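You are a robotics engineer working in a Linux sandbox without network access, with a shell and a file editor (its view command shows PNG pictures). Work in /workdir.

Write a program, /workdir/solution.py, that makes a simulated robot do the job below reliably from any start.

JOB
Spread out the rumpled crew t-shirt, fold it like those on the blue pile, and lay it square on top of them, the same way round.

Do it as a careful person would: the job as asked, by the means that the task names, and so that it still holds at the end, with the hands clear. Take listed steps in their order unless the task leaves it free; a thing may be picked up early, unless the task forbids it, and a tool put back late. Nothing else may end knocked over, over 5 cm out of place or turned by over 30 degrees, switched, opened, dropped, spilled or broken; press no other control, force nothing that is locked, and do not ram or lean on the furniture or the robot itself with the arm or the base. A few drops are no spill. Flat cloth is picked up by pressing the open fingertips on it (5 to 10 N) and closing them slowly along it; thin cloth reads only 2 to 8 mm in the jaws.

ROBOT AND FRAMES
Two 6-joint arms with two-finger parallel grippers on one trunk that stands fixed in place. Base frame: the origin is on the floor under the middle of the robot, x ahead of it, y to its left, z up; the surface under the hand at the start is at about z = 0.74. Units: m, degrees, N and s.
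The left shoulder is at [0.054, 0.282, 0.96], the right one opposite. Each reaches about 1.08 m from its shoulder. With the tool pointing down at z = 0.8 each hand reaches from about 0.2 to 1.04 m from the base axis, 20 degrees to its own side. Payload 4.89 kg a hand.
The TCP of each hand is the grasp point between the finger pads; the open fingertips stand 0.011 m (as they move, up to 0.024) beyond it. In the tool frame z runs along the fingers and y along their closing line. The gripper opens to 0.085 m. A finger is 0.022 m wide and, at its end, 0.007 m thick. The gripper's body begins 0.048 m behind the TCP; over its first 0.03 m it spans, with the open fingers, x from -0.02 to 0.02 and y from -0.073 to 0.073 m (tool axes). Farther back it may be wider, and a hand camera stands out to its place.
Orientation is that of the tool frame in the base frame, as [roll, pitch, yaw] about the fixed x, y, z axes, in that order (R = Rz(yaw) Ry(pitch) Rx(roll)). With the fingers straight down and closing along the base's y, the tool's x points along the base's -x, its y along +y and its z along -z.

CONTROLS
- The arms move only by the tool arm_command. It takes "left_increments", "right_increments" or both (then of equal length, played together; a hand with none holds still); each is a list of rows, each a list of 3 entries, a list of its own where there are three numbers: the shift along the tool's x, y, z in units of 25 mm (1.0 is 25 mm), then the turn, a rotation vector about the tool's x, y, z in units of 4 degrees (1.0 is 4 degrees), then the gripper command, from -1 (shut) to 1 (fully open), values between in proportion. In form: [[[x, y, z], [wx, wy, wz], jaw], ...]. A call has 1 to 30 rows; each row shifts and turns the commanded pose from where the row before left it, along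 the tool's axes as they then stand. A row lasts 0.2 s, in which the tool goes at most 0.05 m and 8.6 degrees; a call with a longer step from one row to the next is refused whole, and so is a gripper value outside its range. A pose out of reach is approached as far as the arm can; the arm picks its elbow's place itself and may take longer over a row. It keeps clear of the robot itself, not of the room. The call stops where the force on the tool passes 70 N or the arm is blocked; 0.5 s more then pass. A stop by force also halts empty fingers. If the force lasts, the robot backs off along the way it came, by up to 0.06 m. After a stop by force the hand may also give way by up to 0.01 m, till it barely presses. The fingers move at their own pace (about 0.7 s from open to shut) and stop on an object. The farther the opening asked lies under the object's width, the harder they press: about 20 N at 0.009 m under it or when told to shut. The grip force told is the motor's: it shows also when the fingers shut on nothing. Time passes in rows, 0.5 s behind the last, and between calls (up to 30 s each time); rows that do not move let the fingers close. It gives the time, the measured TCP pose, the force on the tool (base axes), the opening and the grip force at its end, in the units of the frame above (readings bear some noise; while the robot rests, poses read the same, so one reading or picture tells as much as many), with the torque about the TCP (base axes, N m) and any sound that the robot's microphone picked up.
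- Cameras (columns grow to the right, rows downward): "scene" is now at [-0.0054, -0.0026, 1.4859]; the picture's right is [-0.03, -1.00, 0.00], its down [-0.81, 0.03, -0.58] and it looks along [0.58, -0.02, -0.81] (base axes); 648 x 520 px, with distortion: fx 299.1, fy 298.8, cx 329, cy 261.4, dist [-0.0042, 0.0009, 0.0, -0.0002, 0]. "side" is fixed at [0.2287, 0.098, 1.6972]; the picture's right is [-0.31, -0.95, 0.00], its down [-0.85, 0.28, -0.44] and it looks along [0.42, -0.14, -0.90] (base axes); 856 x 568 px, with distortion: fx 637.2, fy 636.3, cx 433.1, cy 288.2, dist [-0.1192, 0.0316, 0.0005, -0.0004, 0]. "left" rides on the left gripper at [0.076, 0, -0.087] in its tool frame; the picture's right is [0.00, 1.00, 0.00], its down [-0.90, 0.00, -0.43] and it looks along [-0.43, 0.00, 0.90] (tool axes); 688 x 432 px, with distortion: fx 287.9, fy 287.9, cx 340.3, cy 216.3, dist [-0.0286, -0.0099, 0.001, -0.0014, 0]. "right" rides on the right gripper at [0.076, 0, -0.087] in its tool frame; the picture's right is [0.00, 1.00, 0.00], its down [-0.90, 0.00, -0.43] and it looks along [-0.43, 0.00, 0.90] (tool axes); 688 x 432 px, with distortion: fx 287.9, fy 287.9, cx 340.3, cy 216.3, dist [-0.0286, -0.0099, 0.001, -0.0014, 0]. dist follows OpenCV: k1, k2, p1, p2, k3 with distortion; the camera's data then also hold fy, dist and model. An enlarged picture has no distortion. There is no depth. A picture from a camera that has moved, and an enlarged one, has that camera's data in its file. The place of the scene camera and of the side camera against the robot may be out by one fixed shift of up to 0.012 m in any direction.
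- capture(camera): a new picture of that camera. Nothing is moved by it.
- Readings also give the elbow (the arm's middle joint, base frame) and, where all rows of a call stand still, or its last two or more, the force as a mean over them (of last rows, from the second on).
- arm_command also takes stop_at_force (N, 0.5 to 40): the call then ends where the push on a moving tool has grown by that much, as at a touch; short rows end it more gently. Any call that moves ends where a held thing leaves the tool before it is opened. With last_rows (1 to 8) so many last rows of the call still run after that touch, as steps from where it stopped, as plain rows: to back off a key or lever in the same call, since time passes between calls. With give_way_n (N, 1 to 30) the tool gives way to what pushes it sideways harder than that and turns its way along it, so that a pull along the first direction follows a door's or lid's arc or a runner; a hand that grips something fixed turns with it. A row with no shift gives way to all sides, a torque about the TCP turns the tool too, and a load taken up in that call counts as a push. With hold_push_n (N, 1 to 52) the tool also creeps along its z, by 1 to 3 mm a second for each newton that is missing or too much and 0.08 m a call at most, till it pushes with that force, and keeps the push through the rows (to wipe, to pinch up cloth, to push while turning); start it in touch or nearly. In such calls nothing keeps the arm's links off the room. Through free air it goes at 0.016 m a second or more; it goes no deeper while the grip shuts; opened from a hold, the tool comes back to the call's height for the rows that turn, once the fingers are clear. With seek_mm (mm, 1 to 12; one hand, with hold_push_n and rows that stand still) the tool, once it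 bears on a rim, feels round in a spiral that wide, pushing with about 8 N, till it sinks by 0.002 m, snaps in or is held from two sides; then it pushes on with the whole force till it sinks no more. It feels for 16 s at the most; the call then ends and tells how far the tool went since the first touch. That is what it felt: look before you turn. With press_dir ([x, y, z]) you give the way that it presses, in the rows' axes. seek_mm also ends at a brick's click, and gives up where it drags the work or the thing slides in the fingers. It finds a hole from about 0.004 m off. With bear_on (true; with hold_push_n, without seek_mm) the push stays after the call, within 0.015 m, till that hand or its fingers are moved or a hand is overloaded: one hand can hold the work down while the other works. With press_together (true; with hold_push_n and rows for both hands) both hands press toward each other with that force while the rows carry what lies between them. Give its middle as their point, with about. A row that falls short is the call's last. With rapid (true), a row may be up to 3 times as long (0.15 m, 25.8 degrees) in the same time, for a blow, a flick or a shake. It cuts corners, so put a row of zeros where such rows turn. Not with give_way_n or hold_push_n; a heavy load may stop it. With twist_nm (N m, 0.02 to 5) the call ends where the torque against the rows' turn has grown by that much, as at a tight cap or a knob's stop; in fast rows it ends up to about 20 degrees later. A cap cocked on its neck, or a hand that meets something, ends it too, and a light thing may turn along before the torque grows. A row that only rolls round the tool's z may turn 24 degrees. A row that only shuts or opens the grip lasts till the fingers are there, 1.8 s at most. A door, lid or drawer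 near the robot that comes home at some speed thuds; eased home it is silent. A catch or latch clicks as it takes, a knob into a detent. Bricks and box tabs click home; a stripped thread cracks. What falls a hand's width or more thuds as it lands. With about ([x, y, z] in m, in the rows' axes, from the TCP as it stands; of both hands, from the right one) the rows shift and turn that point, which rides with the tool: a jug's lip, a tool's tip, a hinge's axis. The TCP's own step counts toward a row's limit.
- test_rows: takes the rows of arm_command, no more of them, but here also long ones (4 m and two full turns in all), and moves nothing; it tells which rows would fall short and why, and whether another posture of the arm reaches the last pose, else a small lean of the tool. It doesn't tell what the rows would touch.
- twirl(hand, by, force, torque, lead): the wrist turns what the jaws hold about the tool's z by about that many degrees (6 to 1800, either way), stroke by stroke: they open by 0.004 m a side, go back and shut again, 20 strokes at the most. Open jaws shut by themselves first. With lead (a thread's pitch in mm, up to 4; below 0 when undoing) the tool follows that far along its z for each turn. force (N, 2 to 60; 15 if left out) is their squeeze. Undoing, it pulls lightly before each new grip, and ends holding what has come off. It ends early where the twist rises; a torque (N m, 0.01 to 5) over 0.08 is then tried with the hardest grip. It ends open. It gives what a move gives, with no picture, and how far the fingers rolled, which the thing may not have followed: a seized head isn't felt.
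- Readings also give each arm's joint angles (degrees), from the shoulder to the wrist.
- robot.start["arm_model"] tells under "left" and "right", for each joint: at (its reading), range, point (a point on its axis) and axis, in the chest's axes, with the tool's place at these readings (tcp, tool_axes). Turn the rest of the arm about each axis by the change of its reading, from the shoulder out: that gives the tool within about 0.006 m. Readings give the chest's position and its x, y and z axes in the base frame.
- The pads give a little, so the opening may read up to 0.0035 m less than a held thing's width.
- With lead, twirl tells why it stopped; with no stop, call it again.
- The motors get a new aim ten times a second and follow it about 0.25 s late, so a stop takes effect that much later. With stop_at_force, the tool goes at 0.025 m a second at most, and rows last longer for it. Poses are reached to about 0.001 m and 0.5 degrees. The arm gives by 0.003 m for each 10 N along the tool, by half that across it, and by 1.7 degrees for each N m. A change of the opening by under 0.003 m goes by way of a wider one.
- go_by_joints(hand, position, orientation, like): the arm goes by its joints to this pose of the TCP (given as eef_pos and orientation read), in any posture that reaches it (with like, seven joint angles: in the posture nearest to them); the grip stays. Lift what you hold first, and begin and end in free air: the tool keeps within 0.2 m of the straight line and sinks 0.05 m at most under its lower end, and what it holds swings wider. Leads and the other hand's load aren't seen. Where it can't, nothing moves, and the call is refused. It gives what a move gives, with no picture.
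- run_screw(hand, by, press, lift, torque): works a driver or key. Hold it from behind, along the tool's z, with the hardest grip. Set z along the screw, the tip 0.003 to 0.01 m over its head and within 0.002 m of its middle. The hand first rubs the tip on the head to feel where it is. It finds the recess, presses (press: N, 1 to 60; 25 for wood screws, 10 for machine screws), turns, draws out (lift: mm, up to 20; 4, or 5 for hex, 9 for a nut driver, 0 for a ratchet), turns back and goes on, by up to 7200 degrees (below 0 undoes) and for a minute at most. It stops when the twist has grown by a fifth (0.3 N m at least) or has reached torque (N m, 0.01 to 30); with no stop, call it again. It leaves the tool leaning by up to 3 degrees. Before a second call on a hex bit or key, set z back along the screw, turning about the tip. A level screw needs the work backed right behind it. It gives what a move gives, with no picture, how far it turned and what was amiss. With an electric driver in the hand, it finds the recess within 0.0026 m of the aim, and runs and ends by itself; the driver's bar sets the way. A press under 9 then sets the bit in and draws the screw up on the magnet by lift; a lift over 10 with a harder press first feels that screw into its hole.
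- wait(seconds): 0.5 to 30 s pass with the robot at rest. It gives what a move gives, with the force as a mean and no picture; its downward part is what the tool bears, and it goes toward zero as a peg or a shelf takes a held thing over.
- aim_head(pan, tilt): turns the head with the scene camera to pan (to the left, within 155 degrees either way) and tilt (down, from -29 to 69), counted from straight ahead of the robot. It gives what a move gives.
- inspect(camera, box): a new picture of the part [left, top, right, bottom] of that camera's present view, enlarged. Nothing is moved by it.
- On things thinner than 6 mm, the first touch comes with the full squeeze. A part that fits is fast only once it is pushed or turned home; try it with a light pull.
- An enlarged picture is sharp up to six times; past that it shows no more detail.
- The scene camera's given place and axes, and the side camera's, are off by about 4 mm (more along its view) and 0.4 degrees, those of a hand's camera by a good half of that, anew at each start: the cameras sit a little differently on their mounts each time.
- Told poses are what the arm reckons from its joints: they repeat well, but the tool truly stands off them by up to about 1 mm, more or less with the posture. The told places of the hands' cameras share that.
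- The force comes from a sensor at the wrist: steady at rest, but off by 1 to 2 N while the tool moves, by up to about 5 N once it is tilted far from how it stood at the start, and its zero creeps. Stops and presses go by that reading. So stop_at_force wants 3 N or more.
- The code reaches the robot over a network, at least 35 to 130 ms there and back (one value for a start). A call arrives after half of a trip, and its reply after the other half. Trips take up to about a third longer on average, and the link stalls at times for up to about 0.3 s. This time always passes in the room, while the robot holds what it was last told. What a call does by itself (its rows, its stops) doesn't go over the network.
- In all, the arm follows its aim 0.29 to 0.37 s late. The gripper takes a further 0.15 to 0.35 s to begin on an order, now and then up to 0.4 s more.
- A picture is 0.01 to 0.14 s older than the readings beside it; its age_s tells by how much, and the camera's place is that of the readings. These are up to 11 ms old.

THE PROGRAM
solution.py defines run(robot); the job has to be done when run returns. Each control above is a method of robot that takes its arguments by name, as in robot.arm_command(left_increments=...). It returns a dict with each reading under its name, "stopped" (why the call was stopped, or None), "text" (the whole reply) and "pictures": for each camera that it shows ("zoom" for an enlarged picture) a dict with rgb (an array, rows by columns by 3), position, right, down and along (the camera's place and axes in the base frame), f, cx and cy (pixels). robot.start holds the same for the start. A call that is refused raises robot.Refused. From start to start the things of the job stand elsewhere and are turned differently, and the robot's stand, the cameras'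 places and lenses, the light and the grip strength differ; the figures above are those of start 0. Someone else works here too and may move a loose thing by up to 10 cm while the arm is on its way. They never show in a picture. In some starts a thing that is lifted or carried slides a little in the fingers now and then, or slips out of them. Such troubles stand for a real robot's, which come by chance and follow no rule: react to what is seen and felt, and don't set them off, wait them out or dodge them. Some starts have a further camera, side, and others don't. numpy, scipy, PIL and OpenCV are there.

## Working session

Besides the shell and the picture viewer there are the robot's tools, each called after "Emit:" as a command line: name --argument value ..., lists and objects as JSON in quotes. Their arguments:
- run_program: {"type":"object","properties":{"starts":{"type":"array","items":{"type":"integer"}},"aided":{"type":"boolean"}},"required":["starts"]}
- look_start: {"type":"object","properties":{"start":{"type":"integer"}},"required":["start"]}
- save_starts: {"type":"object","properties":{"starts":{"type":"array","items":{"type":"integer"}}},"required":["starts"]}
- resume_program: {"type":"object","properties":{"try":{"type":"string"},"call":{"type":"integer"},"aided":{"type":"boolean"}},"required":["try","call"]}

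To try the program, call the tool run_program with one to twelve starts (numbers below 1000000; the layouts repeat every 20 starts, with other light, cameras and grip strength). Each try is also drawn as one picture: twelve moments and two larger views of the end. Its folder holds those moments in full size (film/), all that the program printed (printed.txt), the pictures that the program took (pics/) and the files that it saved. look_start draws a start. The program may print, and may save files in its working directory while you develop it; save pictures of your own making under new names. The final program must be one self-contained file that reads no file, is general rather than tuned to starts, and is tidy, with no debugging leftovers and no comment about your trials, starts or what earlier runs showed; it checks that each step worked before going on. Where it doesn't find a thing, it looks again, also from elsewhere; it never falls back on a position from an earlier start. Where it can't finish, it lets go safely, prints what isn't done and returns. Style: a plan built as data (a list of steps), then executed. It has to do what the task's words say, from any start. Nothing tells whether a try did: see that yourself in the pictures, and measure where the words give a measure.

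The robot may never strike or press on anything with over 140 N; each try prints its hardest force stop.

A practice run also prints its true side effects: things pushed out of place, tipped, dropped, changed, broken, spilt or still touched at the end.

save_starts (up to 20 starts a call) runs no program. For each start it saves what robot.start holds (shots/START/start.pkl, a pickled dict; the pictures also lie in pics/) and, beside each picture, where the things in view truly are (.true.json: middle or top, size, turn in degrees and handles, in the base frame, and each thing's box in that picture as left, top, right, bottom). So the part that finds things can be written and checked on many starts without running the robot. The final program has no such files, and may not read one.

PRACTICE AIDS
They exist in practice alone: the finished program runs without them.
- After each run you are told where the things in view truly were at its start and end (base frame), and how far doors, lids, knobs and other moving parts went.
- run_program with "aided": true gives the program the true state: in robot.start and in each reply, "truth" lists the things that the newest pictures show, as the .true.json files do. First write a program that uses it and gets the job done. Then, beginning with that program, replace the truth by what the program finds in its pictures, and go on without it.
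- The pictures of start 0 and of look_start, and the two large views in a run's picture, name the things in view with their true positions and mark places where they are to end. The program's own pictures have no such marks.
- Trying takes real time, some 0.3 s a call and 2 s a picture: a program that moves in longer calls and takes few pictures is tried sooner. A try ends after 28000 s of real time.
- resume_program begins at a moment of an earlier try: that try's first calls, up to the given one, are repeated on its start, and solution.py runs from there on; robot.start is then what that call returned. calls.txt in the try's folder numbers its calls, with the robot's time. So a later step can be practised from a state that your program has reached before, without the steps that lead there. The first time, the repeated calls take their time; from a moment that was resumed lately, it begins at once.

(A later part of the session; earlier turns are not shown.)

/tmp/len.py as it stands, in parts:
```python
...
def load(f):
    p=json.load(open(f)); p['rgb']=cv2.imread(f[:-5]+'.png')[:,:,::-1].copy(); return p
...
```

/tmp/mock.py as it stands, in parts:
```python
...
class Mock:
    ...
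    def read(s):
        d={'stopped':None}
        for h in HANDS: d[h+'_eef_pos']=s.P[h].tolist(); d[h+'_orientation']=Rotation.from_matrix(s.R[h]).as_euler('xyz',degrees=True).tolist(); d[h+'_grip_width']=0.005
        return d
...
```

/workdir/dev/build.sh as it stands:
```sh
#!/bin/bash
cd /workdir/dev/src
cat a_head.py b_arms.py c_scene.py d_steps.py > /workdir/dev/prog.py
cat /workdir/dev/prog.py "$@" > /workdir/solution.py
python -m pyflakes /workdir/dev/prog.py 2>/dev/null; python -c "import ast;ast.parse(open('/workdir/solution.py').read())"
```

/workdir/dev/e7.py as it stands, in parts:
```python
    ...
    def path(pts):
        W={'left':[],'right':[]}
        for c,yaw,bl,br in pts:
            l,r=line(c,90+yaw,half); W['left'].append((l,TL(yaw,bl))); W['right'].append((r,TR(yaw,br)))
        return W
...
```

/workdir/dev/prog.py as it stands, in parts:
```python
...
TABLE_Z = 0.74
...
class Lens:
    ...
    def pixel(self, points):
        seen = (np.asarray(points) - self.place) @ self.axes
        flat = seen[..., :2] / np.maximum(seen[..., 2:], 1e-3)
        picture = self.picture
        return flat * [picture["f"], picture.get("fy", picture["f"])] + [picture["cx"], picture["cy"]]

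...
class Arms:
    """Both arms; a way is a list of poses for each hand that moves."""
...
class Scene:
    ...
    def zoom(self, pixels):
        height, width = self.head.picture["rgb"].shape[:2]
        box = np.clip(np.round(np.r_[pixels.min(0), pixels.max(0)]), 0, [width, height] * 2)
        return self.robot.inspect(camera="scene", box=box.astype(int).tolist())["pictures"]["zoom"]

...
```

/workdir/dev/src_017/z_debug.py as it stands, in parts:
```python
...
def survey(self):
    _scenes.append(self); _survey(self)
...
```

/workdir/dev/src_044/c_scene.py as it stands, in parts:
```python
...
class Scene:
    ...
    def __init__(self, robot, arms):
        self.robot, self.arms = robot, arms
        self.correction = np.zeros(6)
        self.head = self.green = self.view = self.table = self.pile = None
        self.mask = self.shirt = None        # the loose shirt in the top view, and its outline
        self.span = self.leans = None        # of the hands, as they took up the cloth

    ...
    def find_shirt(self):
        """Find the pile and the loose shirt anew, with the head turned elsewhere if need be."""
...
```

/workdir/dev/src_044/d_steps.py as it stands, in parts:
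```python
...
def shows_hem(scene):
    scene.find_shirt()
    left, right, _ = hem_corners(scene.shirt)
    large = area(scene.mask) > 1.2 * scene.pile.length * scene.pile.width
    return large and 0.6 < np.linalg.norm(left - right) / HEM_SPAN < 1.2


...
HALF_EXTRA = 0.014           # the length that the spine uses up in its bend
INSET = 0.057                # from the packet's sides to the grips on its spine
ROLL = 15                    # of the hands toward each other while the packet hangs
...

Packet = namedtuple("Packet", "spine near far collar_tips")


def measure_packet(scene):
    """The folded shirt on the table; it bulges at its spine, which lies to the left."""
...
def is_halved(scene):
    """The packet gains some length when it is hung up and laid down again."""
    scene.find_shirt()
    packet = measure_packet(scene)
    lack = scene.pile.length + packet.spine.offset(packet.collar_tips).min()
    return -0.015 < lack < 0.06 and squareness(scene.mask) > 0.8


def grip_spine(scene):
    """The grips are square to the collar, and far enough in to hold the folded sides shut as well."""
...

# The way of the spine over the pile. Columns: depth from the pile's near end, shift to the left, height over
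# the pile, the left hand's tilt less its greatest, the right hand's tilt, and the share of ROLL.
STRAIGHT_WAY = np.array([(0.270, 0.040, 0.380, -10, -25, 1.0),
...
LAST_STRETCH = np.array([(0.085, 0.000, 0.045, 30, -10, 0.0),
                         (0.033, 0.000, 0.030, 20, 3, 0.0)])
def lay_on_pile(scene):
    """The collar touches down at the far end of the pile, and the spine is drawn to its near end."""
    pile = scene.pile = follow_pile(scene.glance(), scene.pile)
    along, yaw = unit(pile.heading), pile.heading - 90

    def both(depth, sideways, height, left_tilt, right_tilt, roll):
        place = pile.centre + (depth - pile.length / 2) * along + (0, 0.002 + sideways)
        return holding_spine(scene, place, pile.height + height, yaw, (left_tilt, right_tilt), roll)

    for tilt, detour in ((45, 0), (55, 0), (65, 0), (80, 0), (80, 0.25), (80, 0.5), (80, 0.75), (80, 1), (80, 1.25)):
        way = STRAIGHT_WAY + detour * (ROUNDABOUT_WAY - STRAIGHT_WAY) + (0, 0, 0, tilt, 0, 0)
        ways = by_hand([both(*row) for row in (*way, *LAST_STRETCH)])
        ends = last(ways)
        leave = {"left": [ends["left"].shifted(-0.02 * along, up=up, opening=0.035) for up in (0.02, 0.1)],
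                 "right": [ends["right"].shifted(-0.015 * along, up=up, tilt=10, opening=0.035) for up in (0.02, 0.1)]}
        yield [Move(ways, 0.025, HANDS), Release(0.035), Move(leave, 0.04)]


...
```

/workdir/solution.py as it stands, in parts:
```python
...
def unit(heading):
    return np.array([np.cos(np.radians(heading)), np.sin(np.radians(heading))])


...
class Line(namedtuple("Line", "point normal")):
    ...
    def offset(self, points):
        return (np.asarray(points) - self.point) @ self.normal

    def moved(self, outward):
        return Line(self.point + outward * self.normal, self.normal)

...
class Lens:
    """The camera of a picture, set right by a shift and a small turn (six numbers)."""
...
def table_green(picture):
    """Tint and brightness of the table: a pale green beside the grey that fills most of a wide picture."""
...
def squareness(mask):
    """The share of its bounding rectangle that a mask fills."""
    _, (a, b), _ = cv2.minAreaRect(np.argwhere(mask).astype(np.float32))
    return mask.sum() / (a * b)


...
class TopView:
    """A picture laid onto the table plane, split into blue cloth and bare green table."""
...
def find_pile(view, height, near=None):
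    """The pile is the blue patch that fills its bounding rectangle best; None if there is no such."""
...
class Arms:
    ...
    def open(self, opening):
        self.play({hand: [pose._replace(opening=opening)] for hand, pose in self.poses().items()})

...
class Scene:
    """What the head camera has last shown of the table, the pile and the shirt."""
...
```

View /workdir/v/a.png

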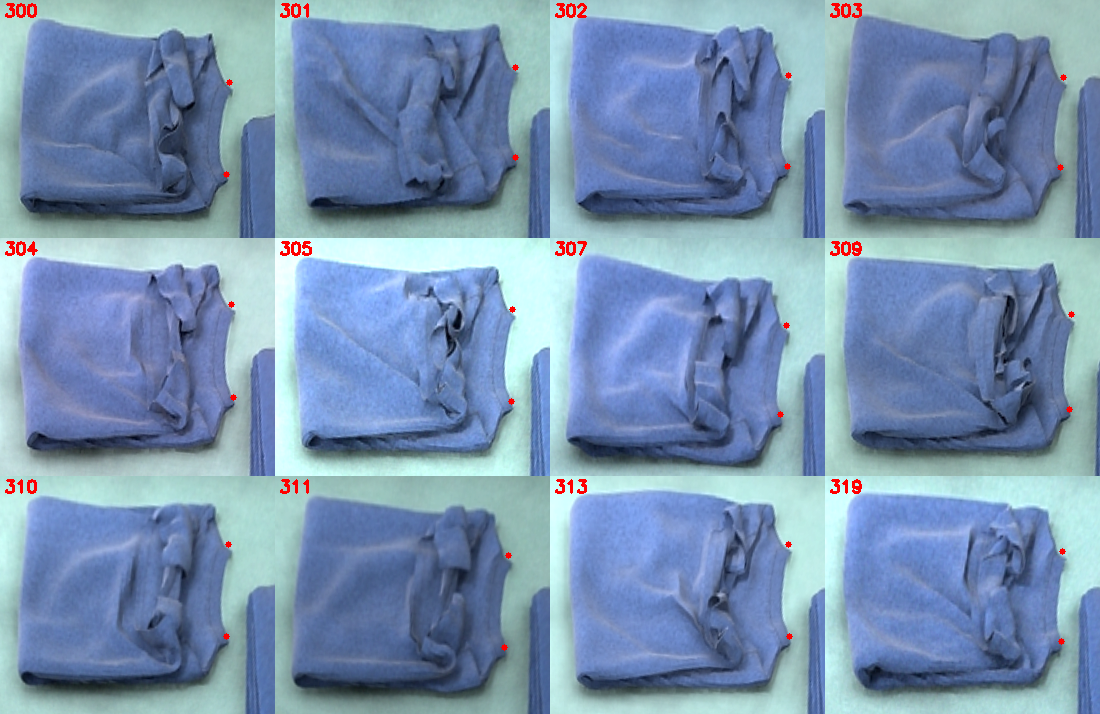

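```bash
cd /workdir/dev; sed -n 1,276p src/a_head.py
```

```text
"""Spread a rumpled t-shirt, fold it like those on the pile and lay it on top of them.

The shirt is shaken out by its hem and laid flat, both sides are folded onto its back, the hem is
folded up to the shoulders, and the packet is turned over onto the pile. Each step measures the
outline of the cloth in a top view made from the head camera, and checks its own result there.
Lengths are in metres and angles in degrees; a heading counts from the base's x axis to the left.
"""
from collections import namedtuple

import cv2
import numpy as np
from scipy.optimize import least_squares
from scipy.spatial.transform import Rotation

HANDS = ("left", "right")
TABLE_Z = 0.74
TABLE_THICKNESS = 0.03
FULL_OPENING = 0.085
FINGER_LENGTH = 0.023        # from the TCP to the tips of nearly shut fingers
FINGER_HALF_WIDTH = 0.011
CELL = 0.002                 # of the top view
ROWS_A_CALL = 15             # the grips are checked between the calls


class Trouble(Exception):
    """A step cannot go on as planned."""


# ---------------------------------------------------------------- geometry

def unit(heading):
    return np.array([np.cos(np.radians(heading)), np.sin(np.radians(heading))])


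def heading_of(vector):
    return float(np.degrees(np.arctan2(vector[1], vector[0])))


class Line(namedtuple("Line", "point normal")):
    """A straight edge in the table plane, with its normal pointing out of the shape."""

    @property
    def heading(self):
        return heading_of(self.normal)

    def offset(self, points):
        return (np.asarray(points) - self.point) @ self.normal

    def moved(self, outward):
        return Line(self.point + outward * self.normal, self.normal)

    def foot(self, point):
        return point - self.offset(point) * self.normal

    def meet(self, other):
        normals = np.array([self.normal, other.normal])
        return np.linalg.solve(normals, [self.point @ self.normal, other.point @ other.normal])


def extreme(points, heading):
    return points[np.argmax(points @ unit(heading))]


def rim(points, heading, part=(0.0, 1.0)):
    """The outermost points toward a heading, over a part of the shape's breadth (from its right)."""
    along = points @ unit(heading + 90)
    low, high = along.min() + np.ptp(along) * np.array(part)
    points, along = points[(along >= low) & (along <= high)], along[(along >= low) & (along <= high)]
    bins = np.floor(along / (2 * CELL)).astype(int)
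    order = np.lexsort((-(points @ unit(heading)), bins))
    return points[order[np.unique(bins[order], return_index=True)[1]]]


def edge(points, heading, part=(0.1, 0.9)):
    """The line that best fits that rim; bumps and notches count little."""
    outer = rim(points, heading, part)
    along, out = outer @ unit(heading + 90), outer @ unit(heading)
    middle = along.mean()
    fit = least_squares(lambda q: q[0] + q[1] * (along - middle) - out, [np.median(out), 0.0],
                        loss="soft_l1", f_scale=CELL).x
    point = fit[0] * unit(heading) + middle * unit(heading + 90)
    return Line(point, unit(heading - np.degrees(np.arctan(fit[1]))))


# ---------------------------------------------------------------- seeing

class Lens:
    """The camera of a picture, set right by a shift and a small turn (six numbers)."""

    def __init__(self, picture, correction=(0.0,) * 6):
        self.picture = picture
        self.place = np.array(picture["position"]) + correction[:3]
        axes = np.array([picture[name] for name in ("right", "down", "along")]).T
        self.axes = Rotation.from_rotvec(correction[3:]).as_matrix() @ axes

    def pixel(self, points):
        seen = (np.asarray(points) - self.place) @ self.axes
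        flat = seen[..., :2] / np.maximum(seen[..., 2:], 1e-3)
        picture = self.picture
        return flat * [picture["f"], picture.get("fy", picture["f"])] + [picture["cx"], picture["cy"]]

    def sample(self, points):
        u, v = np.moveaxis(self.pixel(points).astype(np.float32), -1, 0)
        return cv2.remap(np.ascontiguousarray(self.picture["rgb"]), u, v, cv2.INTER_LINEAR)


def find_pads(picture, position, rotation):
    """Where the grey pads of a shut hand are, and the pixel at which they show; None if they do not."""
    grain = 0.0005
    across, along = np.meshgrid(np.arange(-0.05, 0.05, grain), np.arange(-0.06, 0.06, grain))
    face = position + np.stack([np.full_like(across, FINGER_HALF_WIDTH), across, along], -1) @ rotation.T
    lens = Lens(picture)
    brightness = np.log(lens.sample(face).mean(2, dtype=np.float32) + 8)
    y, z = np.meshgrid(np.arange(-24, 25) * grain, np.arange(-42, 27) * grain)
    pattern = ((abs(y) < 0.0057) & (abs(y) > 0.0008) & (z > -0.0125)).astype(np.float32)
    _, score, _, (column, row) = cv2.minMaxLoc(cv2.matchTemplate(brightness, pattern, cv2.TM_CCOEFF_NORMED))
    if score < 0.65:
        return None
    return position + FINGER_HALF_WIDTH * rotation[:, 0], lens.pixel(face[row + 42, column + 24])


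def fit_correction(sightings):
    """The correction of the head camera that puts the pads where they were seen."""
    spread = np.array([0.008] * 3 + [np.radians(0.4)] * 3)

    def misfit(correction):
        errors = [(Lens(picture, correction).pixel(point) - pixel) / picture["f"] / 0.001
                  for picture, point, pixel in sightings]
        return np.r_[np.ravel(errors), correction / spread]

    return least_squares(misfit, np.zeros(6), x_scale=spread, loss="soft_l1").x


def tint(rgb):
    """Blue against green and green against red, as logarithms: the same in light and shade."""
    red, green, blue = np.moveaxis(np.log(np.asarray(rgb, np.float32) + 6), -1, 0)
    return blue - green, green - red


def table_green(picture):
    """Tint and brightness of the table: a pale green beside the grey that fills most of a wide picture."""
    smooth = cv2.GaussianBlur(picture["rgb"].astype(np.float32), (0, 0), 1.0)
    (blueness, greenness), brightness = tint(smooth), smooth.mean(2)
    lit = brightness > 30
    grey = np.median(blueness[lit]), np.median(greenness[lit])
    green = lit & (abs(blueness - grey[0]) < 0.1) & (abs(greenness - grey[1] - 0.2) < 0.08)
    if green.mean() < 0.005:
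        raise Trouble("the table is not in view")
    return [np.median(channel[green]) for channel in (blueness, greenness, brightness)]


def disc(radius):
    size = 2 * int(round(radius / CELL)) + 1
    return cv2.getStructuringElement(cv2.MORPH_ELLIPSE, (size, size))


def morph(mask, operation, radius):
    return cv2.morphologyEx(mask.astype(np.uint8), operation, disc(radius)) > 0


def area(mask):
    return mask.sum() * CELL ** 2


def squareness(mask):
    """The share of its bounding rectangle that a mask fills."""
    _, (a, b), _ = cv2.minAreaRect(np.argwhere(mask).astype(np.float32))
    return mask.sum() / (a * b)


def patches(mask, least_area):
    """The connected parts of a mask with their holes filled, largest first."""
    contours = cv2.findContours(mask.astype(np.uint8), cv2.RETR_EXTERNAL, cv2.CHAIN_APPROX_NONE)[0]
    large = sorted((c for c in contours if cv2.contourArea(c) * CELL ** 2 >= least_area), key=cv2.contourArea)
    return [cv2.drawContours(np.zeros(mask.shape, np.uint8), [c], 0, 1, -1) > 0 for c in reversed(large)]


class TopView:
    """A picture laid onto the table plane, split into blue cloth and bare green table."""

    GRID = np.stack(np.meshgrid(np.arange(0.15, 1.35, CELL), np.arange(-0.8, 0.7, CELL), indexing="ij"), -1)

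    def __init__(self, lens, green):
        self.eye = lens.place
        rgb = lens.sample(np.dstack([self.GRID, np.full(self.GRID.shape[:2], TABLE_Z)]))
        smooth = cv2.GaussianBlur(rgb.astype(np.float32), (0, 0), 0.8)
        blueness, greenness = tint(smooth)
        blueness, greenness, brightness = blueness - green[0], greenness - green[1], smooth.mean(2)
        bare = (abs(blueness) < 0.12) & (abs(greenness) < 0.11) & (brightness > 0.45 * green[2])
        self.bare = morph(bare, cv2.MORPH_OPEN, 0.002)
        self.glare = morph(smooth.max(2) > 225, cv2.MORPH_DILATE, 0.004)
        blue = (blueness > 0.19) & (blueness - greenness > 0.27)
        self.cloth = morph(morph(blue, cv2.MORPH_CLOSE, 0.002), cv2.MORPH_OPEN, 0.002)

    def uncovered(self, mask):
        """The area of the mask in which the table shows; glare on the arms has its colour too."""
        return area(morph(mask & self.bare & ~self.glare, cv2.MORPH_OPEN, 0.004))

    def outline(self, mask):
        return self.GRID[mask & ~morph(mask, cv2.MORPH_ERODE, CELL)]

    def raised(self, points, height):
        """Where points of this view truly are if they lie that high above the table."""
        return self.eye[:2] + (points - self.eye[:2]) * (1 - height / (self.eye[2] - TABLE_Z))


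Table = namedtuple("Table", "front back left right")


def find_table(view):
    """The edges of the green table; walls stand along its back and its right side."""
    parts = patches(morph(view.bare | view.cloth, cv2.MORPH_CLOSE, 0.01), 0.3)
    if not parts:
        raise Trouble("the table is not in view")
    points = view.outline(parts[0])
    bare = view.GRID[view.bare & parts[0]]
    return Table(front=edge(view.raised(points, -TABLE_THICKNESS), 180, (0.15, 0.7)).point[0],
                 back=edge(points, 0).point[0], left=edge(points, 90).point[1],
                 right=np.percentile(rim(bare, -90)[:, 1], 10))


class Pile(namedtuple("Pile", "centre heading length width height mask")):
    """The folded shirts; the heading points to their collar, and the mask is their outline in the top view."""

    @property
    def left(self):
        return self.centre[1] + (self.width * abs(unit(self.heading)[0])
                                 + self.length * abs(unit(self.heading)[1])) / 2


def find_pile(view, height, near=None):
    """The pile is the blue patch that fills its bounding rectangle best; None if there is no such."""
    for radius in (CELL, 0.01, 0.02, 0.035):
        for part in sorted(patches(morph(view.cloth, cv2.MORPH_OPEN, radius), 0.06), key=squareness)[::-1]:
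            astray = near is not None and np.linalg.norm(view.GRID[part].mean(0) - near) > 0.16
            if squareness(part) > 0.88 and area(part) < 0.135 and not astray:
                mask = morph(part, cv2.MORPH_DILATE, radius / 2 - CELL / 2) & (view.cloth | part)
                return measure_pile(view, mask, height)
    return None


def follow_pile(view, pile):
    """The pile as it lies now; it stays where it was unless bare table shows in its place."""
    if view.uncovered(pile.mask) < 0.001:
        return pile
    found = find_pile(view, pile.height, pile.centre)
    if found and abs(found.length - pile.length) < 0.015 and abs(found.width - pile.width) < 0.015:
        return found
    span = int(0.12 / CELL)
    around = morph(pile.mask, cv2.MORPH_DILATE, 0.01) & ~pile.mask
    pattern = around.astype(np.float32) - 3 * pile.mask.astype(np.float32)
    fit = cv2.matchTemplate(np.pad(view.bare.astype(np.float32), span), pattern, cv2.TM_CCORR)
    cells = np.array(np.unravel_index(fit.argmax(), fit.shape)) - span
    return pile._replace(centre=pile.centre + cells * CELL, mask=np.roll(pile.mask, cells, (0, 1)))


def measure_pile(view, mask, height):
    """Seen from the head, the left outline is the pile's foot, the others belong to its top shirt."""
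    points = view.outline(mask)
    left = edge(points, 90, (0.3, 0.85))
    left = edge(points, left.heading, (0.2, 0.85)).moved(CELL)
    upper = view.raised(points, 0.75 * height)
    right = edge(upper, left.heading + 180, (0.15, 0.8)).moved(CELL)
    heading = heading_of(left.normal - right.normal) - 90
    near = edge(upper, heading + 180, (0.15, 0.85)).moved(CELL)
    collar = extreme(view.raised(points, 0.5 * height), heading)
    foot = (near.meet(left) + near.meet(right)) / 2
    length = (collar - foot) @ unit(heading) + 3 * CELL
    centre = foot + unit(heading) * length / 2
    return Pile(centre, heading, length, -left.offset(centre) - right.offset(centre), height, mask)


def loose_cloth(view, pile_mask, least_area):
    """The blue patches beside the pile, largest first."""
    beside = view.cloth & ~morph(pile_mask, cv2.MORPH_DILATE, 0.004)
    return patches(morph(beside, cv2.MORPH_OPEN, 0.004), least_area)
```

```bash
cd /workdir/dev; timeout 400 python /tmp/len.py 36 >/dev/null
```

```text
(no output)
```

View /workdir/v/a.png

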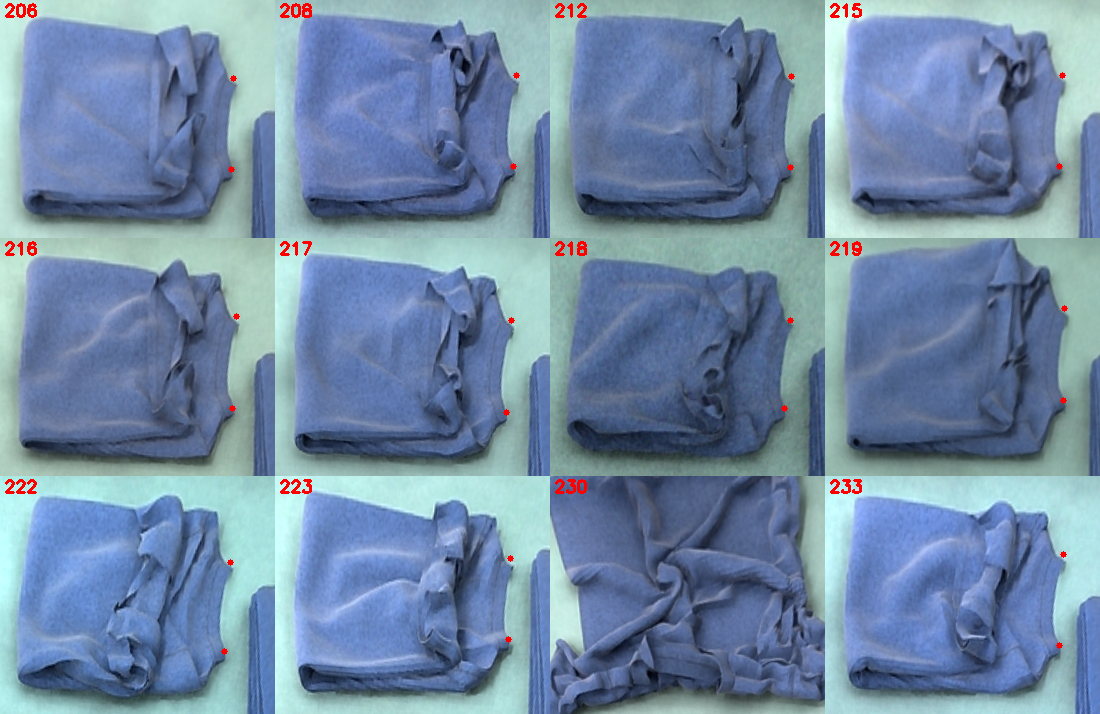

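```bash
cd /workdir/dev; python - <<'E'
p='src/d_steps.py'; s=open(p).read()
def rep(a,b):
    global s
    assert s.count(a)==1,a
    s=s.replace(a,b)
rep('''INSET = 0.057 ''','''HANGING_GAIN = 0.03          # the length that the packet gains when it is hung up and laid down again
INSET = 0.057 ''')
rep('''Packet = namedtuple("Packet", "spine near far collar_tips")
''','''class Packet(namedtuple("Packet", "spine near far collar_tips")):
    @property
    def length(self):
        """As it will be on the pile."""
        return HANGING_GAIN - self.spine.offset(self.collar_tips).mean()
''')
rep('''    """The packet gains some length when it is hung up and laid down again."""
    scene.find_shirt()
    packet = measure_packet(scene)
    lack = scene.pile.length + packet.spine.offset(packet.collar_tips).min()
    return -0.015 < lack < 0.06 and squareness(scene.mask) > 0.8
''','''    scene.find_shirt()
    scene.packet = measure_packet(scene)
    return -0.033 < scene.packet.length - scene.pile.length < 0.042 and squareness(scene.mask) > 0.8
''')
rep('''    packet = measure_packet(scene)
    line = packet.spine.moved(-0.013)
''','''    packet = scene.packet
    line = packet.spine.moved(-0.013)
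''')
rep('''# The way of the spine over the pile. Columns: depth from the pile's near end, shift to the left, height over
# the pile, the left hand's tilt less its greatest, the right hand's tilt, and the share of ROLL.''',
'''# The way of the spine over the pile. Columns: depth from where the packet is to end, shift to the left, height
# over the pile, the left hand's tilt less its greatest, the right hand's tilt, and the share of ROLL.''')
rep('''    """The collar touches down at the far end of the pile, and the spine is drawn to its near end."""''',
    '''    """The collar touches down at the far end of the pile, and the spine is drawn on till the packet is centred."""''')
rep('''(depth - pile.length / 2) * along''','''(depth - scene.packet.length / 2) * along''')
open(p,'w').write(s)
p='src/c_scene.py'; s=open(p).read()
rep('''self.table = self.pile = None''','''self.table = self.pile = self.packet = None''')
open(p,'w').write(s)
E
./build.sh; diff src_044/d_steps.py src/d_steps.py; awk 'length>120' ../solution.py | head; python - <<'E'
import pickle,numpy as np
R=[r for r in pickle.load(open('/tmp/len.pkl','rb')) if r[0]!=230]
print(len(R))
E
timeout 200 python /tmp/len.py 34 36 44 > /dev/null; python - <<'E'
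import pickle,numpy as np
R=[r for r in pickle.load(open('/tmp/len.pkl','rb')) if r[0]!=230]
ln=np.array([r[3].mean() for r in R]); e=np.array([np.mean(r[5]) for r in R]); pl=np.array([r[1] for r in R])
print('fit',np.polyfit(ln-ln.mean(),e,1),'mean len',ln.mean(),'pile',pl.mean(),'sd end',e.std(),'resid',(e-(ln+0.03-pl)/2).std(), 'mean shift',((ln+0.03-pl)/2).mean())
E
```

```text
268a269
> HANGING_GAIN = 0.03          # the length that the packet gains when it is hung up and laid down again
295c296,300
< Packet = namedtuple("Packet", "spine near far collar_tips")
---
> class Packet(namedtuple("Packet", "spine near far collar_tips")):
>     @property
>     def length(self):
>         """As it will be on the pile."""
>         return HANGING_GAIN - self.spine.offset(self.collar_tips).mean()
308d312
<     """The packet gains some length when it is hung up and laid down again."""
310,312c314,315
<     packet = measure_packet(scene)
<     lack = scene.pile.length + packet.spine.offset(packet.collar_tips).min()
<     return -0.015 < lack < 0.06 and squareness(scene.mask) > 0.8
---
>     scene.packet = measure_packet(scene)
>     return -0.033 < scene.packet.length - scene.pile.length < 0.042 and squareness(scene.mask) > 0.8
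317c320
<     packet = measure_packet(scene)
---
>     packet = scene.packet
347,348c350,351
< # The way of the spine over the pile. Columns: depth from the pile's near end, shift to the left, height over
< # the pile, the left hand's tilt less its greatest, the right hand's tilt, and the share of ROLL.
---
> # The way of the spine over the pile. Columns: depth from where the packet is to end, shift to the left, height
> # over the pile, the left hand's tilt less its greatest, the right hand's tilt, and the share of ROLL.
368c371
<     """The collar touches down at the far end of the pile, and the spine is drawn to its near end."""
---
>     """The collar touches down at the far end of the pile, and the spine is drawn on till the packet is centred."""
373c376
<         place = pile.centre + (depth - pile.length / 2) * along + (0, 0.002 + sideways)
---
>         place = pile.centre + (depth - scene.packet.length / 2) * along + (0, 0.002 + sideways)
11
fit [ 1.05300244 -0.00199668] mean len 0.3394291087111274 pile 0.36938226087408915 sd end 0.008405403193807753 resid 0.006462604002760095 mean shift 2.3423918519121273e-05
```

```bash
cd /workdir/dev; python - <<'E'
p='src/d_steps.py'; s=open(p).read()
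def rep(a,b):
    global s
    assert s.count(a)==1,a
    s=s.replace(a,b)
rep('''# The way of the spine over the pile. Columns: depth from where the packet is to end, shift to the left, height
# over the pile, the left hand's tilt less its greatest, the right hand's tilt, and the share of ROLL.''',
'''# The way of the spine over the pile. Columns: depth from the pile's near end, shift to the left, height over
# the pile, the left hand's tilt less its greatest, the right hand's tilt, and the share of ROLL.''')
rep('''(depth - scene.packet.length / 2) * along''','''(depth - pile.length / 2) * along''')
rep('''    along, yaw = unit(pile.heading), pile.heading - 90
''','''    along, yaw = unit(pile.heading), pile.heading - 90
    centring = LAST_STRETCH + ((pile.length - scene.packet.length) / 2, 0, 0, 0, 0, 0)
''')
rep('''for row in (*way, *LAST_STRETCH)]''','''for row in (*way, *centring)]''')
open(p,'w').write(s)
E
./build.sh; diff src_044/d_steps.py src/d_steps.py; md5sum ../solution.py; rm -rf src_045; cp -r src src_045
cat > /tmp/chk.py <<'E'
import sys,json; sys.path.insert(0,'/workdir/dev')
from looks import *
def load(f):
    p=json.load(open(f)); p['rgb']=cv2.imread(f[:-5]+'.png')[:,:,::-1].copy(); return p
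for s in (300,309):
    dd=f'/workdir/runs/044_start{s}'; zs=sorted(glob.glob(dd+'/pics/*_zoom.json')); g=table_green(load(sorted(glob.glob(dd+'/pics/*_scene.json'))[1])); k=np.zeros(6)
    sc=Scene(None,None); sc.correction=k; sc.pile=find_pile(TopView(Lens(load(zs[6]),k),g),0.039); sc.park=lambda:None; sc.span=0.17; sc.green=g; sc.leans=(33,-33)
    p=load(zs[-5]); sc.glance=lambda:TopView(Lens(p,k),g)
    print(s,is_halved(sc),sc.packet.length,sc.pile.length,len(next(grip_spine(sc))), next(lay_on_pile(sc))[0].ways['left'][-1].x-(sc.pile.centre[0]-sc.pile.length/2))
E
python /tmp/chk.py
```

```text
268a269
> HANGING_GAIN = 0.03          # the length that the packet gains when it is hung up and laid down again
295c296,300
< Packet = namedtuple("Packet", "spine near far collar_tips")
---
> class Packet(namedtuple("Packet", "spine near far collar_tips")):
>     @property
>     def length(self):
>         """As it will be on the pile."""
>         return HANGING_GAIN - self.spine.offset(self.collar_tips).mean()
308d312
<     """The packet gains some length when it is hung up and laid down again."""
310,312c314,315
<     packet = measure_packet(scene)
<     lack = scene.pile.length + packet.spine.offset(packet.collar_tips).min()
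<     return -0.015 < lack < 0.06 and squareness(scene.mask) > 0.8
---
>     scene.packet = measure_packet(scene)
>     return -0.033 < scene.packet.length - scene.pile.length < 0.042 and squareness(scene.mask) > 0.8
317c320
<     packet = measure_packet(scene)
---
>     packet = scene.packet
368c371
<     """The collar touches down at the far end of the pile, and the spine is drawn to its near end."""
---
>     """The collar touches down at the far end of the pile, and the spine is drawn on till the packet is centred."""
370a374
>     centring = LAST_STRETCH + ((pile.length - scene.packet.length) / 2, 0, 0, 0, 0, 0)
378c382
<         ways = by_hand([both(*row) for row in (*way, *LAST_STRETCH)])
---
>         ways = by_hand([both(*row) for row in (*way, *centring)])
1f6df99301866d5e2953cd9553139320  ../solution.py
300 True 0.35814669282730494 0.3626660163895263 5 0.035759734524371256
309 True 0.3844222305115633 0.37344743319627793 5 0.029002986332683944
```

```bash
cd /workdir/dev; cat > src/x8.py <<'E'

def _run(robot):
    scene = Scene(robot, Arms(robot)); scene.survey(); p = scene.pile
    pts = [[*(p.centre + (a * 0.23, b * 0.19)), TABLE_Z + h] for a in (-1, 1) for b in (-1, 1) for h in (0, p.height)]
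    pic = scene.zoom(scene.head.pixel(pts))
    pickle.dump(dict(pic=pic, k=scene.correction, green=scene.green, pile=tuple(p)), open("close.pkl", "wb"))
    q = find_pile(TopView(Lens(pic, scene.correction), scene.green), p.height)
    for r in (p, q): print("pile", np.round(r.centre, 4), "%.1f %.4f %.4f %.4f" % r[1:5])
E
./build.sh z_debug.py x8.py
```

```text
(no output)
```

Emit:
run_program --starts '[300,301,304,305,309,310,311,319,200,209]' --aided true

```text
start 300: the program ran to its end; ended at 21 s after 16 calls; force stops 0; side effects: none; picture: runs/045_start300/film.png
truly, at the start (base frame, m): blue t-shirt middle [0.482, 0.02, 0.754], its own corners (two of the hem, then the upper outer ends) [[0.736, -0.156, 0.746], [0.694, 0.237, 0.741], [0.343, 0.274, 0.746], [0.363, -0.187, 0.745]], the middle of its top edge [0.363, 0.033, 0.776], 44% lying open; folded blue t-shirt middle [0.532, -0.419, 0.769], turned -89.0 degrees; folded blue t-shirt middle [0.549, -0.414, 0.749], turned -91.0 degrees
truly, at the end (base frame, m): blue t-shirt middle [0.482, 0.02, 0.754], its own corners (two of the hem, then the upper outer ends) [[0.736, -0.156, 0.746], [0.694, 0.237, 0.741], [0.343, 0.274, 0.746], [0.363, -0.187, 0.745]], the middle of its top edge [0.363, 0.033, 0.776], 44% lying open; folded blue t-shirt middle [0.532, -0.419, 0.769], turned -89.0 degrees; folded blue t-shirt middle [0.549, -0.414, 0.749], turned -91.0 degrees; white wiping cloth middle [0.554, 0.527, 0.758], its own corners [[0.595, 0.443, 0.741], [0.518, 0.48, 0.741], [0.507, 0.527, 0.741], [0.59, 0.657, 0.741]], 30% lying open
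pile [ 0.53  -0.419] -0.7 0.3672 0.2810 0.0388
pile [ 0.532 -0.419] -0.7 0.3720 0.2824 0.0388

start 301: the program ran to its end; ended at 21 s after 16 calls; force stops 0; side effects: none; picture: runs/045_start301/film.png
truly, at the start (base frame, m): blue t-shirt middle [0.559, 0.045, 0.754], its own corners (two of the hem, then the upper outer ends) [[0.768, -0.182, 0.746], [0.813, 0.209, 0.741], [0.477, 0.322, 0.746], [0.396, -0.132, 0.745]], the middle of its top edge [0.445, 0.083, 0.776], 44% lying open; folded blue t-shirt middle [0.532, -0.419, 0.769], turned -89.0 degrees; white wiping cloth middle [0.554, 0.527, 0.758], its own corners [[0.595, 0.443, 0.741], [0.518, 0.48, 0.741], [0.507, 0.527, 0.741], [0.59, 0.657, 0.741]], 30% lying open; folded blue t-shirt middle [0.549, -0.414, 0.749], turned -91.0 degrees
truly, at the end (base frame, m): blue t-shirt middle [0.559, 0.045, 0.754], its own corners (two of the hem, then the upper outer ends) [[0.768, -0.182, 0.746], [0.813, 0.209, 0.741], [0.477, 0.322, 0.746], [0.396, -0.132, 0.745]], the middle of its top edge [0.445, 0.083, 0.776], 44% lying open; folded blue t-shirt middle [0.532, -0.419, 0.769], turned -89.0 degrees; folded blue t-shirt middle [0.549, -0.414, 0.749], turned -91.0 degrees; white wiping cloth middle [0.554, 0.527, 0.758], its own corners [[0.595, 0.443, 0.741], [0.518, 0.48, 0.741], [0.507, 0.527, 0.741], [0.59, 0.657, 0.741]], 30% lying open
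pile [ 0.531 -0.418] -0.6 0.3669 0.2788 0.0398
pile [ 0.532 -0.419] -0.6 0.3704 0.2815 0.0398

start 304: the program ran to its end; ended at 20 s after 16 calls; force stops 0; side effects: none; picture: runs/045_start304/film.png
truly, at the start (base frame, m): blue t-shirt middle [0.535, 0.015, 0.754], its own corners (two of the hem, then the upper outer ends) [[0.784, -0.167, 0.746], [0.753, 0.227, 0.741], [0.402, 0.272, 0.746], [0.41, -0.19, 0.745]], the middle of its top edge [0.416, 0.031, 0.776], 44% lying open; folded blue t-shirt middle [0.532, -0.419, 0.769], turned -89.0 degrees; folded blue t-shirt middle [0.549, -0.414, 0.749], turned -91.0 degrees; white wiping cloth middle [0.554, 0.527, 0.758], its own corners [[0.595, 0.443, 0.741], [0.518, 0.48, 0.741], [0.507, 0.527, 0.741], [0.59, 0.657, 0.741]], 30% lying open
truly, at the end (base frame, m): blue t-shirt middle [0.535, 0.015, 0.754], its own corners (two of the hem, then the upper outer ends) [[0.784, -0.167, 0.746], [0.753, 0.227, 0.741], [0.402, 0.272, 0.746], [0.41, -0.19, 0.745]], the middle of its top edge [0.416, 0.031, 0.776], 44% lying open; folded blue t-shirt middle [0.532, -0.419, 0.769], turned -89.0 degrees; folded blue t-shirt middle [0.549, -0.414, 0.749], turned -91.0 degrees; white wiping cloth middle [0.554, 0.527, 0.758], its own corners [[0.595, 0.443, 0.741], [0.518, 0.48, 0.741], [0.507, 0.527, 0.741], [0.59, 0.657, 0.741]], 30% lying open
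pile [ 0.531 -0.418] -0.4 0.3679 0.2800 0.0394
pile [ 0.532 -0.419] -0.5 0.3705 0.2817 0.0394

start 305: the program ran to its end; ended at 21 s after 16 calls; force stops 0; side effects: none; picture: runs/045_start305/film.png
truly, at the start (base frame, m): blue t-shirt middle [0.573, 0.027, 0.754], its own corners (two of the hem, then the upper outer ends) [[0.831, -0.144, 0.746], [0.782, 0.248, 0.741], [0.429, 0.278, 0.746], [0.457, -0.183, 0.744]], the middle of its top edge [0.454, 0.038, 0.776], 44% lying open; folded blue t-shirt middle [0.532, -0.419, 0.769], turned -89.0 degrees; folded blue t-shirt middle [0.549, -0.414, 0.749], turned -91.0 degrees
truly, at the end (base frame, m): blue t-shirt middle [0.573, 0.027, 0.754], its own corners (two of the hem, then the upper outer ends) [[0.831, -0.144, 0.746], [0.782, 0.248, 0.741], [0.429, 0.278, 0.746], [0.457, -0.183, 0.744]], the middle of its top edge [0.454, 0.038, 0.776], 44% lying open; folded blue t-shirt middle [0.532, -0.419, 0.769], turned -89.0 degrees; folded blue t-shirt middle [0.549, -0.414, 0.749], turned -91.0 degrees; white wiping cloth middle [0.554, 0.527, 0.758], its own corners [[0.595, 0.443, 0.741], [0.518, 0.48, 0.741], [0.507, 0.527, 0.741], [0.59, 0.657, 0.741]], 30% lying open
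pile [ 0.531 -0.419] -0.5 0.3654 0.2788 0.0389
pile [ 0.532 -0.419] -0.6 0.3707 0.2814 0.0389

start 309: the program ran to its end; ended at 21 s after 16 calls; force stops 0; side effects: none; picture: runs/045_start309/film.png
truly, at the start (base frame, m): blue t-shirt middle [0.532, 0.036, 0.754], its own corners (two of the hem, then the upper outer ends) [[0.779, -0.148, 0.746], [0.751, 0.245, 0.741], [0.4, 0.294, 0.746], [0.406, -0.167, 0.745]], the middle of its top edge [0.413, 0.053, 0.776], 44% lying open; folded blue t-shirt middle [0.532, -0.419, 0.769], turned -89.0 degrees; folded blue t-shirt middle [0.549, -0.414, 0.749], turned -91.0 degrees; white wiping cloth middle [0.554, 0.527, 0.758], its own corners [[0.595, 0.443, 0.741], [0.518, 0.48, 0.741], [0.507, 0.527, 0.741], [0.59, 0.657, 0.741]], 30% lying open
truly, at the end (base frame, m): blue t-shirt middle [0.532, 0.036, 0.754], its own corners (two of the hem, then the upper outer ends) [[0.779, -0.148, 0.746], [0.751, 0.245, 0.741], [0.4, 0.294, 0.746], [0.406, -0.167, 0.745]], the middle of its top edge [0.413, 0.053, 0.776], 44% lying open; folded blue t-shirt middle [0.532, -0.419, 0.769], turned -89.0 degrees; folded blue t-shirt middle [0.549, -0.414, 0.749], turned -91.0 degrees; white wiping cloth middle [0.554, 0.527, 0.758], its own corners [[0.595, 0.443, 0.741], [0.518, 0.48, 0.741], [0.507, 0.527, 0.741], [0.59, 0.657, 0.741]], 30% lying open
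pile [ 0.531 -0.419] -0.7 0.3683 0.2811 0.0390
pile [ 0.532 -0.419] -0.6 0.3714 0.2826 0.0390

start 310: the program ran to its end; ended at 20 s after 16 calls; force stops 0; side effects: none; picture: runs/045_start310/film.png
truly, at the start (base frame, m): blue t-shirt middle [0.555, 0.019, 0.754], its own corners (two of the hem, then the upper outer ends) [[0.825, -0.131, 0.746], [0.744, 0.255, 0.741], [0.39, 0.256, 0.746], [0.456, -0.201, 0.745]], the middle of its top edge [0.435, 0.019, 0.776], 44% lying open; folded blue t-shirt middle [0.532, -0.419, 0.769], turned -89.0 degrees; folded blue t-shirt middle [0.549, -0.414, 0.749], turned -91.0 degrees; white wiping cloth middle [0.554, 0.527, 0.758], its own corners [[0.595, 0.443, 0.741], [0.518, 0.48, 0.741], [0.507, 0.527, 0.741], [0.59, 0.657, 0.741]], 30% lying open
truly, at the end (base frame, m): blue t-shirt middle [0.555, 0.019, 0.754], its own corners (two of the hem, then the upper outer ends) [[0.825, -0.131, 0.746], [0.744, 0.255, 0.741], [0.39, 0.256, 0.746], [0.456, -0.201, 0.745]], the middle of its top edge [0.435, 0.019, 0.776], 44% lying open; folded blue t-shirt middle [0.532, -0.419, 0.769], turned -89.0 degrees; folded blue t-shirt middle [0.549, -0.414, 0.749], turned -91.0 degrees; white wiping cloth middle [0.554, 0.527, 0.758], its own corners [[0.595, 0.443, 0.741], [0.518, 0.48, 0.741], [0.507, 0.527, 0.741], [0.59, 0.657, 0.741]], 30% lying open
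pile [ 0.531 -0.419] -0.5 0.3651 0.2798 0.0390
pile [ 0.532 -0.419] -0.5 0.3706 0.2821 0.0390

start 311: the program ran to its end; ended at 21 s after 16 calls; force stops 0; side effects: none; picture: runs/045_start311/film.png
truly, at the start (base frame, m): blue t-shirt middle [0.533, 0.03, 0.754], its own corners (two of the hem, then the upper outer ends) [[0.77, -0.168, 0.746], [0.764, 0.226, 0.741], [0.418, 0.295, 0.746], [0.396, -0.166, 0.745]], the middle of its top edge [0.416, 0.053, 0.776], 44% lying open; folded blue t-shirt middle [0.532, -0.419, 0.769], turned -89.0 degrees; folded blue t-shirt middle [0.549, -0.414, 0.749], turned -91.0 degrees
truly, at the end (base frame, m): blue t-shirt middle [0.533, 0.03, 0.754], its own corners (two of the hem, then the upper outer ends) [[0.77, -0.168, 0.746], [0.764, 0.226, 0.741], [0.418, 0.295, 0.746], [0.396, -0.166, 0.745]], the middle of its top edge [0.416, 0.053, 0.776], 44% lying open; folded blue t-shirt middle [0.532, -0.419, 0.769], turned -89.0 degrees; folded blue t-shirt middle [0.549, -0.414, 0.749], turned -91.0 degrees; white wiping cloth middle [0.554, 0.527, 0.758], its own corners [[0.595, 0.443, 0.741], [0.518, 0.48, 0.741], [0.507, 0.527, 0.741], [0.59, 0.657, 0.741]], 30% lying open
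pile [ 0.531 -0.419] -0.5 0.3664 0.2801 0.0384
pile [ 0.531 -0.419] -0.6 0.3695 0.2827 0.0384

start 319: the program ran to its end; ended at 21 s after 16 calls; force stops 0; side effects: none; picture: runs/045_start319/film.png
truly, at the start (base frame, m): blue t-shirt middle [0.555, 0.013, 0.754], its own corners (two of the hem, then the upper outer ends) [[0.803, -0.174, 0.745], [0.773, 0.223, 0.741], [0.423, 0.27, 0.746], [0.429, -0.192, 0.745]], the middle of its top edge [0.436, 0.029, 0.776], 44% lying open; folded blue t-shirt middle [0.532, -0.419, 0.769], turned -89.0 degrees; folded blue t-shirt middle [0.549, -0.414, 0.749], turned -91.0 degrees; white wiping cloth middle [0.554, 0.527, 0.758], its own corners [[0.595, 0.443, 0.741], [0.518, 0.48, 0.741], [0.507, 0.527, 0.741], [0.59, 0.657, 0.741]], 30% lying open
truly, at the end (base frame, m): blue t-shirt middle [0.555, 0.013, 0.754], its own corners (two of the hem, then the upper outer ends) [[0.803, -0.174, 0.745], [0.773, 0.223, 0.741], [0.423, 0.27, 0.746], [0.429, -0.192, 0.745]], the middle of its top edge [0.436, 0.029, 0.776], 44% lying open; folded blue t-shirt middle [0.532, -0.419, 0.769], turned -89.0 degrees; folded blue t-shirt middle [0.549, -0.414, 0.749], turned -91.0 degrees; white wiping cloth middle [0.554, 0.527, 0.758], its own corners [[0.595, 0.443, 0.741], [0.518, 0.48, 0.741], [0.507, 0.527, 0.741], [0.59, 0.657, 0.741]], 30% lying open
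pile [ 0.532 -0.418] -0.4 0.3666 0.2784 0.0399
pile [ 0.533 -0.419] -0.5 0.3715 0.2812 0.0399

start 200: the program ran to its end; ended at 21 s after 16 calls; force stops 0; side effects: none; picture: runs/045_start200/film.png
truly, at the start (base frame, m): blue t-shirt middle [0.482, 0.02, 0.754], its own corners (two of the hem, then the upper outer ends) [[0.736, -0.156, 0.746], [0.694, 0.237, 0.741], [0.343, 0.274, 0.746], [0.363, -0.187, 0.745]], the middle of its top edge [0.363, 0.033, 0.776], 44% lying open; folded blue t-shirt middle [0.532, -0.419, 0.769], turned -89.0 degrees; folded blue t-shirt middle [0.549, -0.414, 0.749], turned -91.0 degrees
truly, at the end (base frame, m): blue t-shirt middle [0.482, 0.02, 0.754], its own corners (two of the hem, then the upper outer ends) [[0.736, -0.156, 0.746], [0.694, 0.237, 0.741], [0.343, 0.274, 0.746], [0.363, -0.187, 0.745]], the middle of its top edge [0.363, 0.033, 0.776], 44% lying open; folded blue t-shirt middle [0.532, -0.419, 0.769], turned -89.0 degrees; folded blue t-shirt middle [0.549, -0.414, 0.749], turned -91.0 degrees; white wiping cloth middle [0.554, 0.527, 0.758], its own corners [[0.595, 0.443, 0.741], [0.518, 0.48, 0.741], [0.507, 0.527, 0.741], [0.59, 0.657, 0.741]], 30% lying open
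pile [ 0.53  -0.418] -0.5 0.3657 0.2793 0.0396
pile [ 0.531 -0.419] -0.6 0.3710 0.2815 0.0396

start 209: the program ran to its end; ended at 21 s after 16 calls; force stops 0; side effects: none; picture: runs/045_start209/film.png
truly, at the start (base frame, m): blue t-shirt middle [0.532, 0.036, 0.754], its own corners (two of the hem, then the upper outer ends) [[0.779, -0.148, 0.746], [0.751, 0.245, 0.741], [0.4, 0.294, 0.746], [0.406, -0.167, 0.745]], the middle of its top edge [0.413, 0.053, 0.776], 44% lying open; folded blue t-shirt middle [0.532, -0.419, 0.769], turned -89.0 degrees; folded blue t-shirt middle [0.549, -0.414, 0.749], turned -91.0 degrees; white wiping cloth middle [0.554, 0.527, 0.758], its own corners [[0.595, 0.443, 0.741], [0.518, 0.48, 0.741], [0.507, 0.527, 0.741], [0.59, 0.657, 0.741]], 30% lying open
truly, at the end (base frame, m): blue t-shirt middle [0.532, 0.036, 0.754], its own corners (two of the hem, then the upper outer ends) [[0.779, -0.148, 0.746], [0.751, 0.245, 0.741], [0.4, 0.294, 0.746], [0.406, -0.167, 0.745]], the middle of its top edge [0.413, 0.053, 0.776], 44% lying open; folded blue t-shirt middle [0.532, -0.419, 0.769], turned -89.0 degrees; folded blue t-shirt middle [0.549, -0.414, 0.749], turned -91.0 degrees; white wiping cloth middle [0.554, 0.527, 0.758], its own corners [[0.595, 0.443, 0.741], [0.518, 0.48, 0.741], [0.507, 0.527, 0.741], [0.59, 0.657, 0.741]], 30% lying open
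pile [ 0.531 -0.418] -0.6 0.3664 0.2794 0.0388
pile [ 0.531 -0.419] -0.6 0.3697 0.2816 0.0388
```

```bash
cd /workdir/dev; ./build.sh; md5sum ../solution.py
```

```text
1f6df99301866d5e2953cd9553139320  ../solution.py
```

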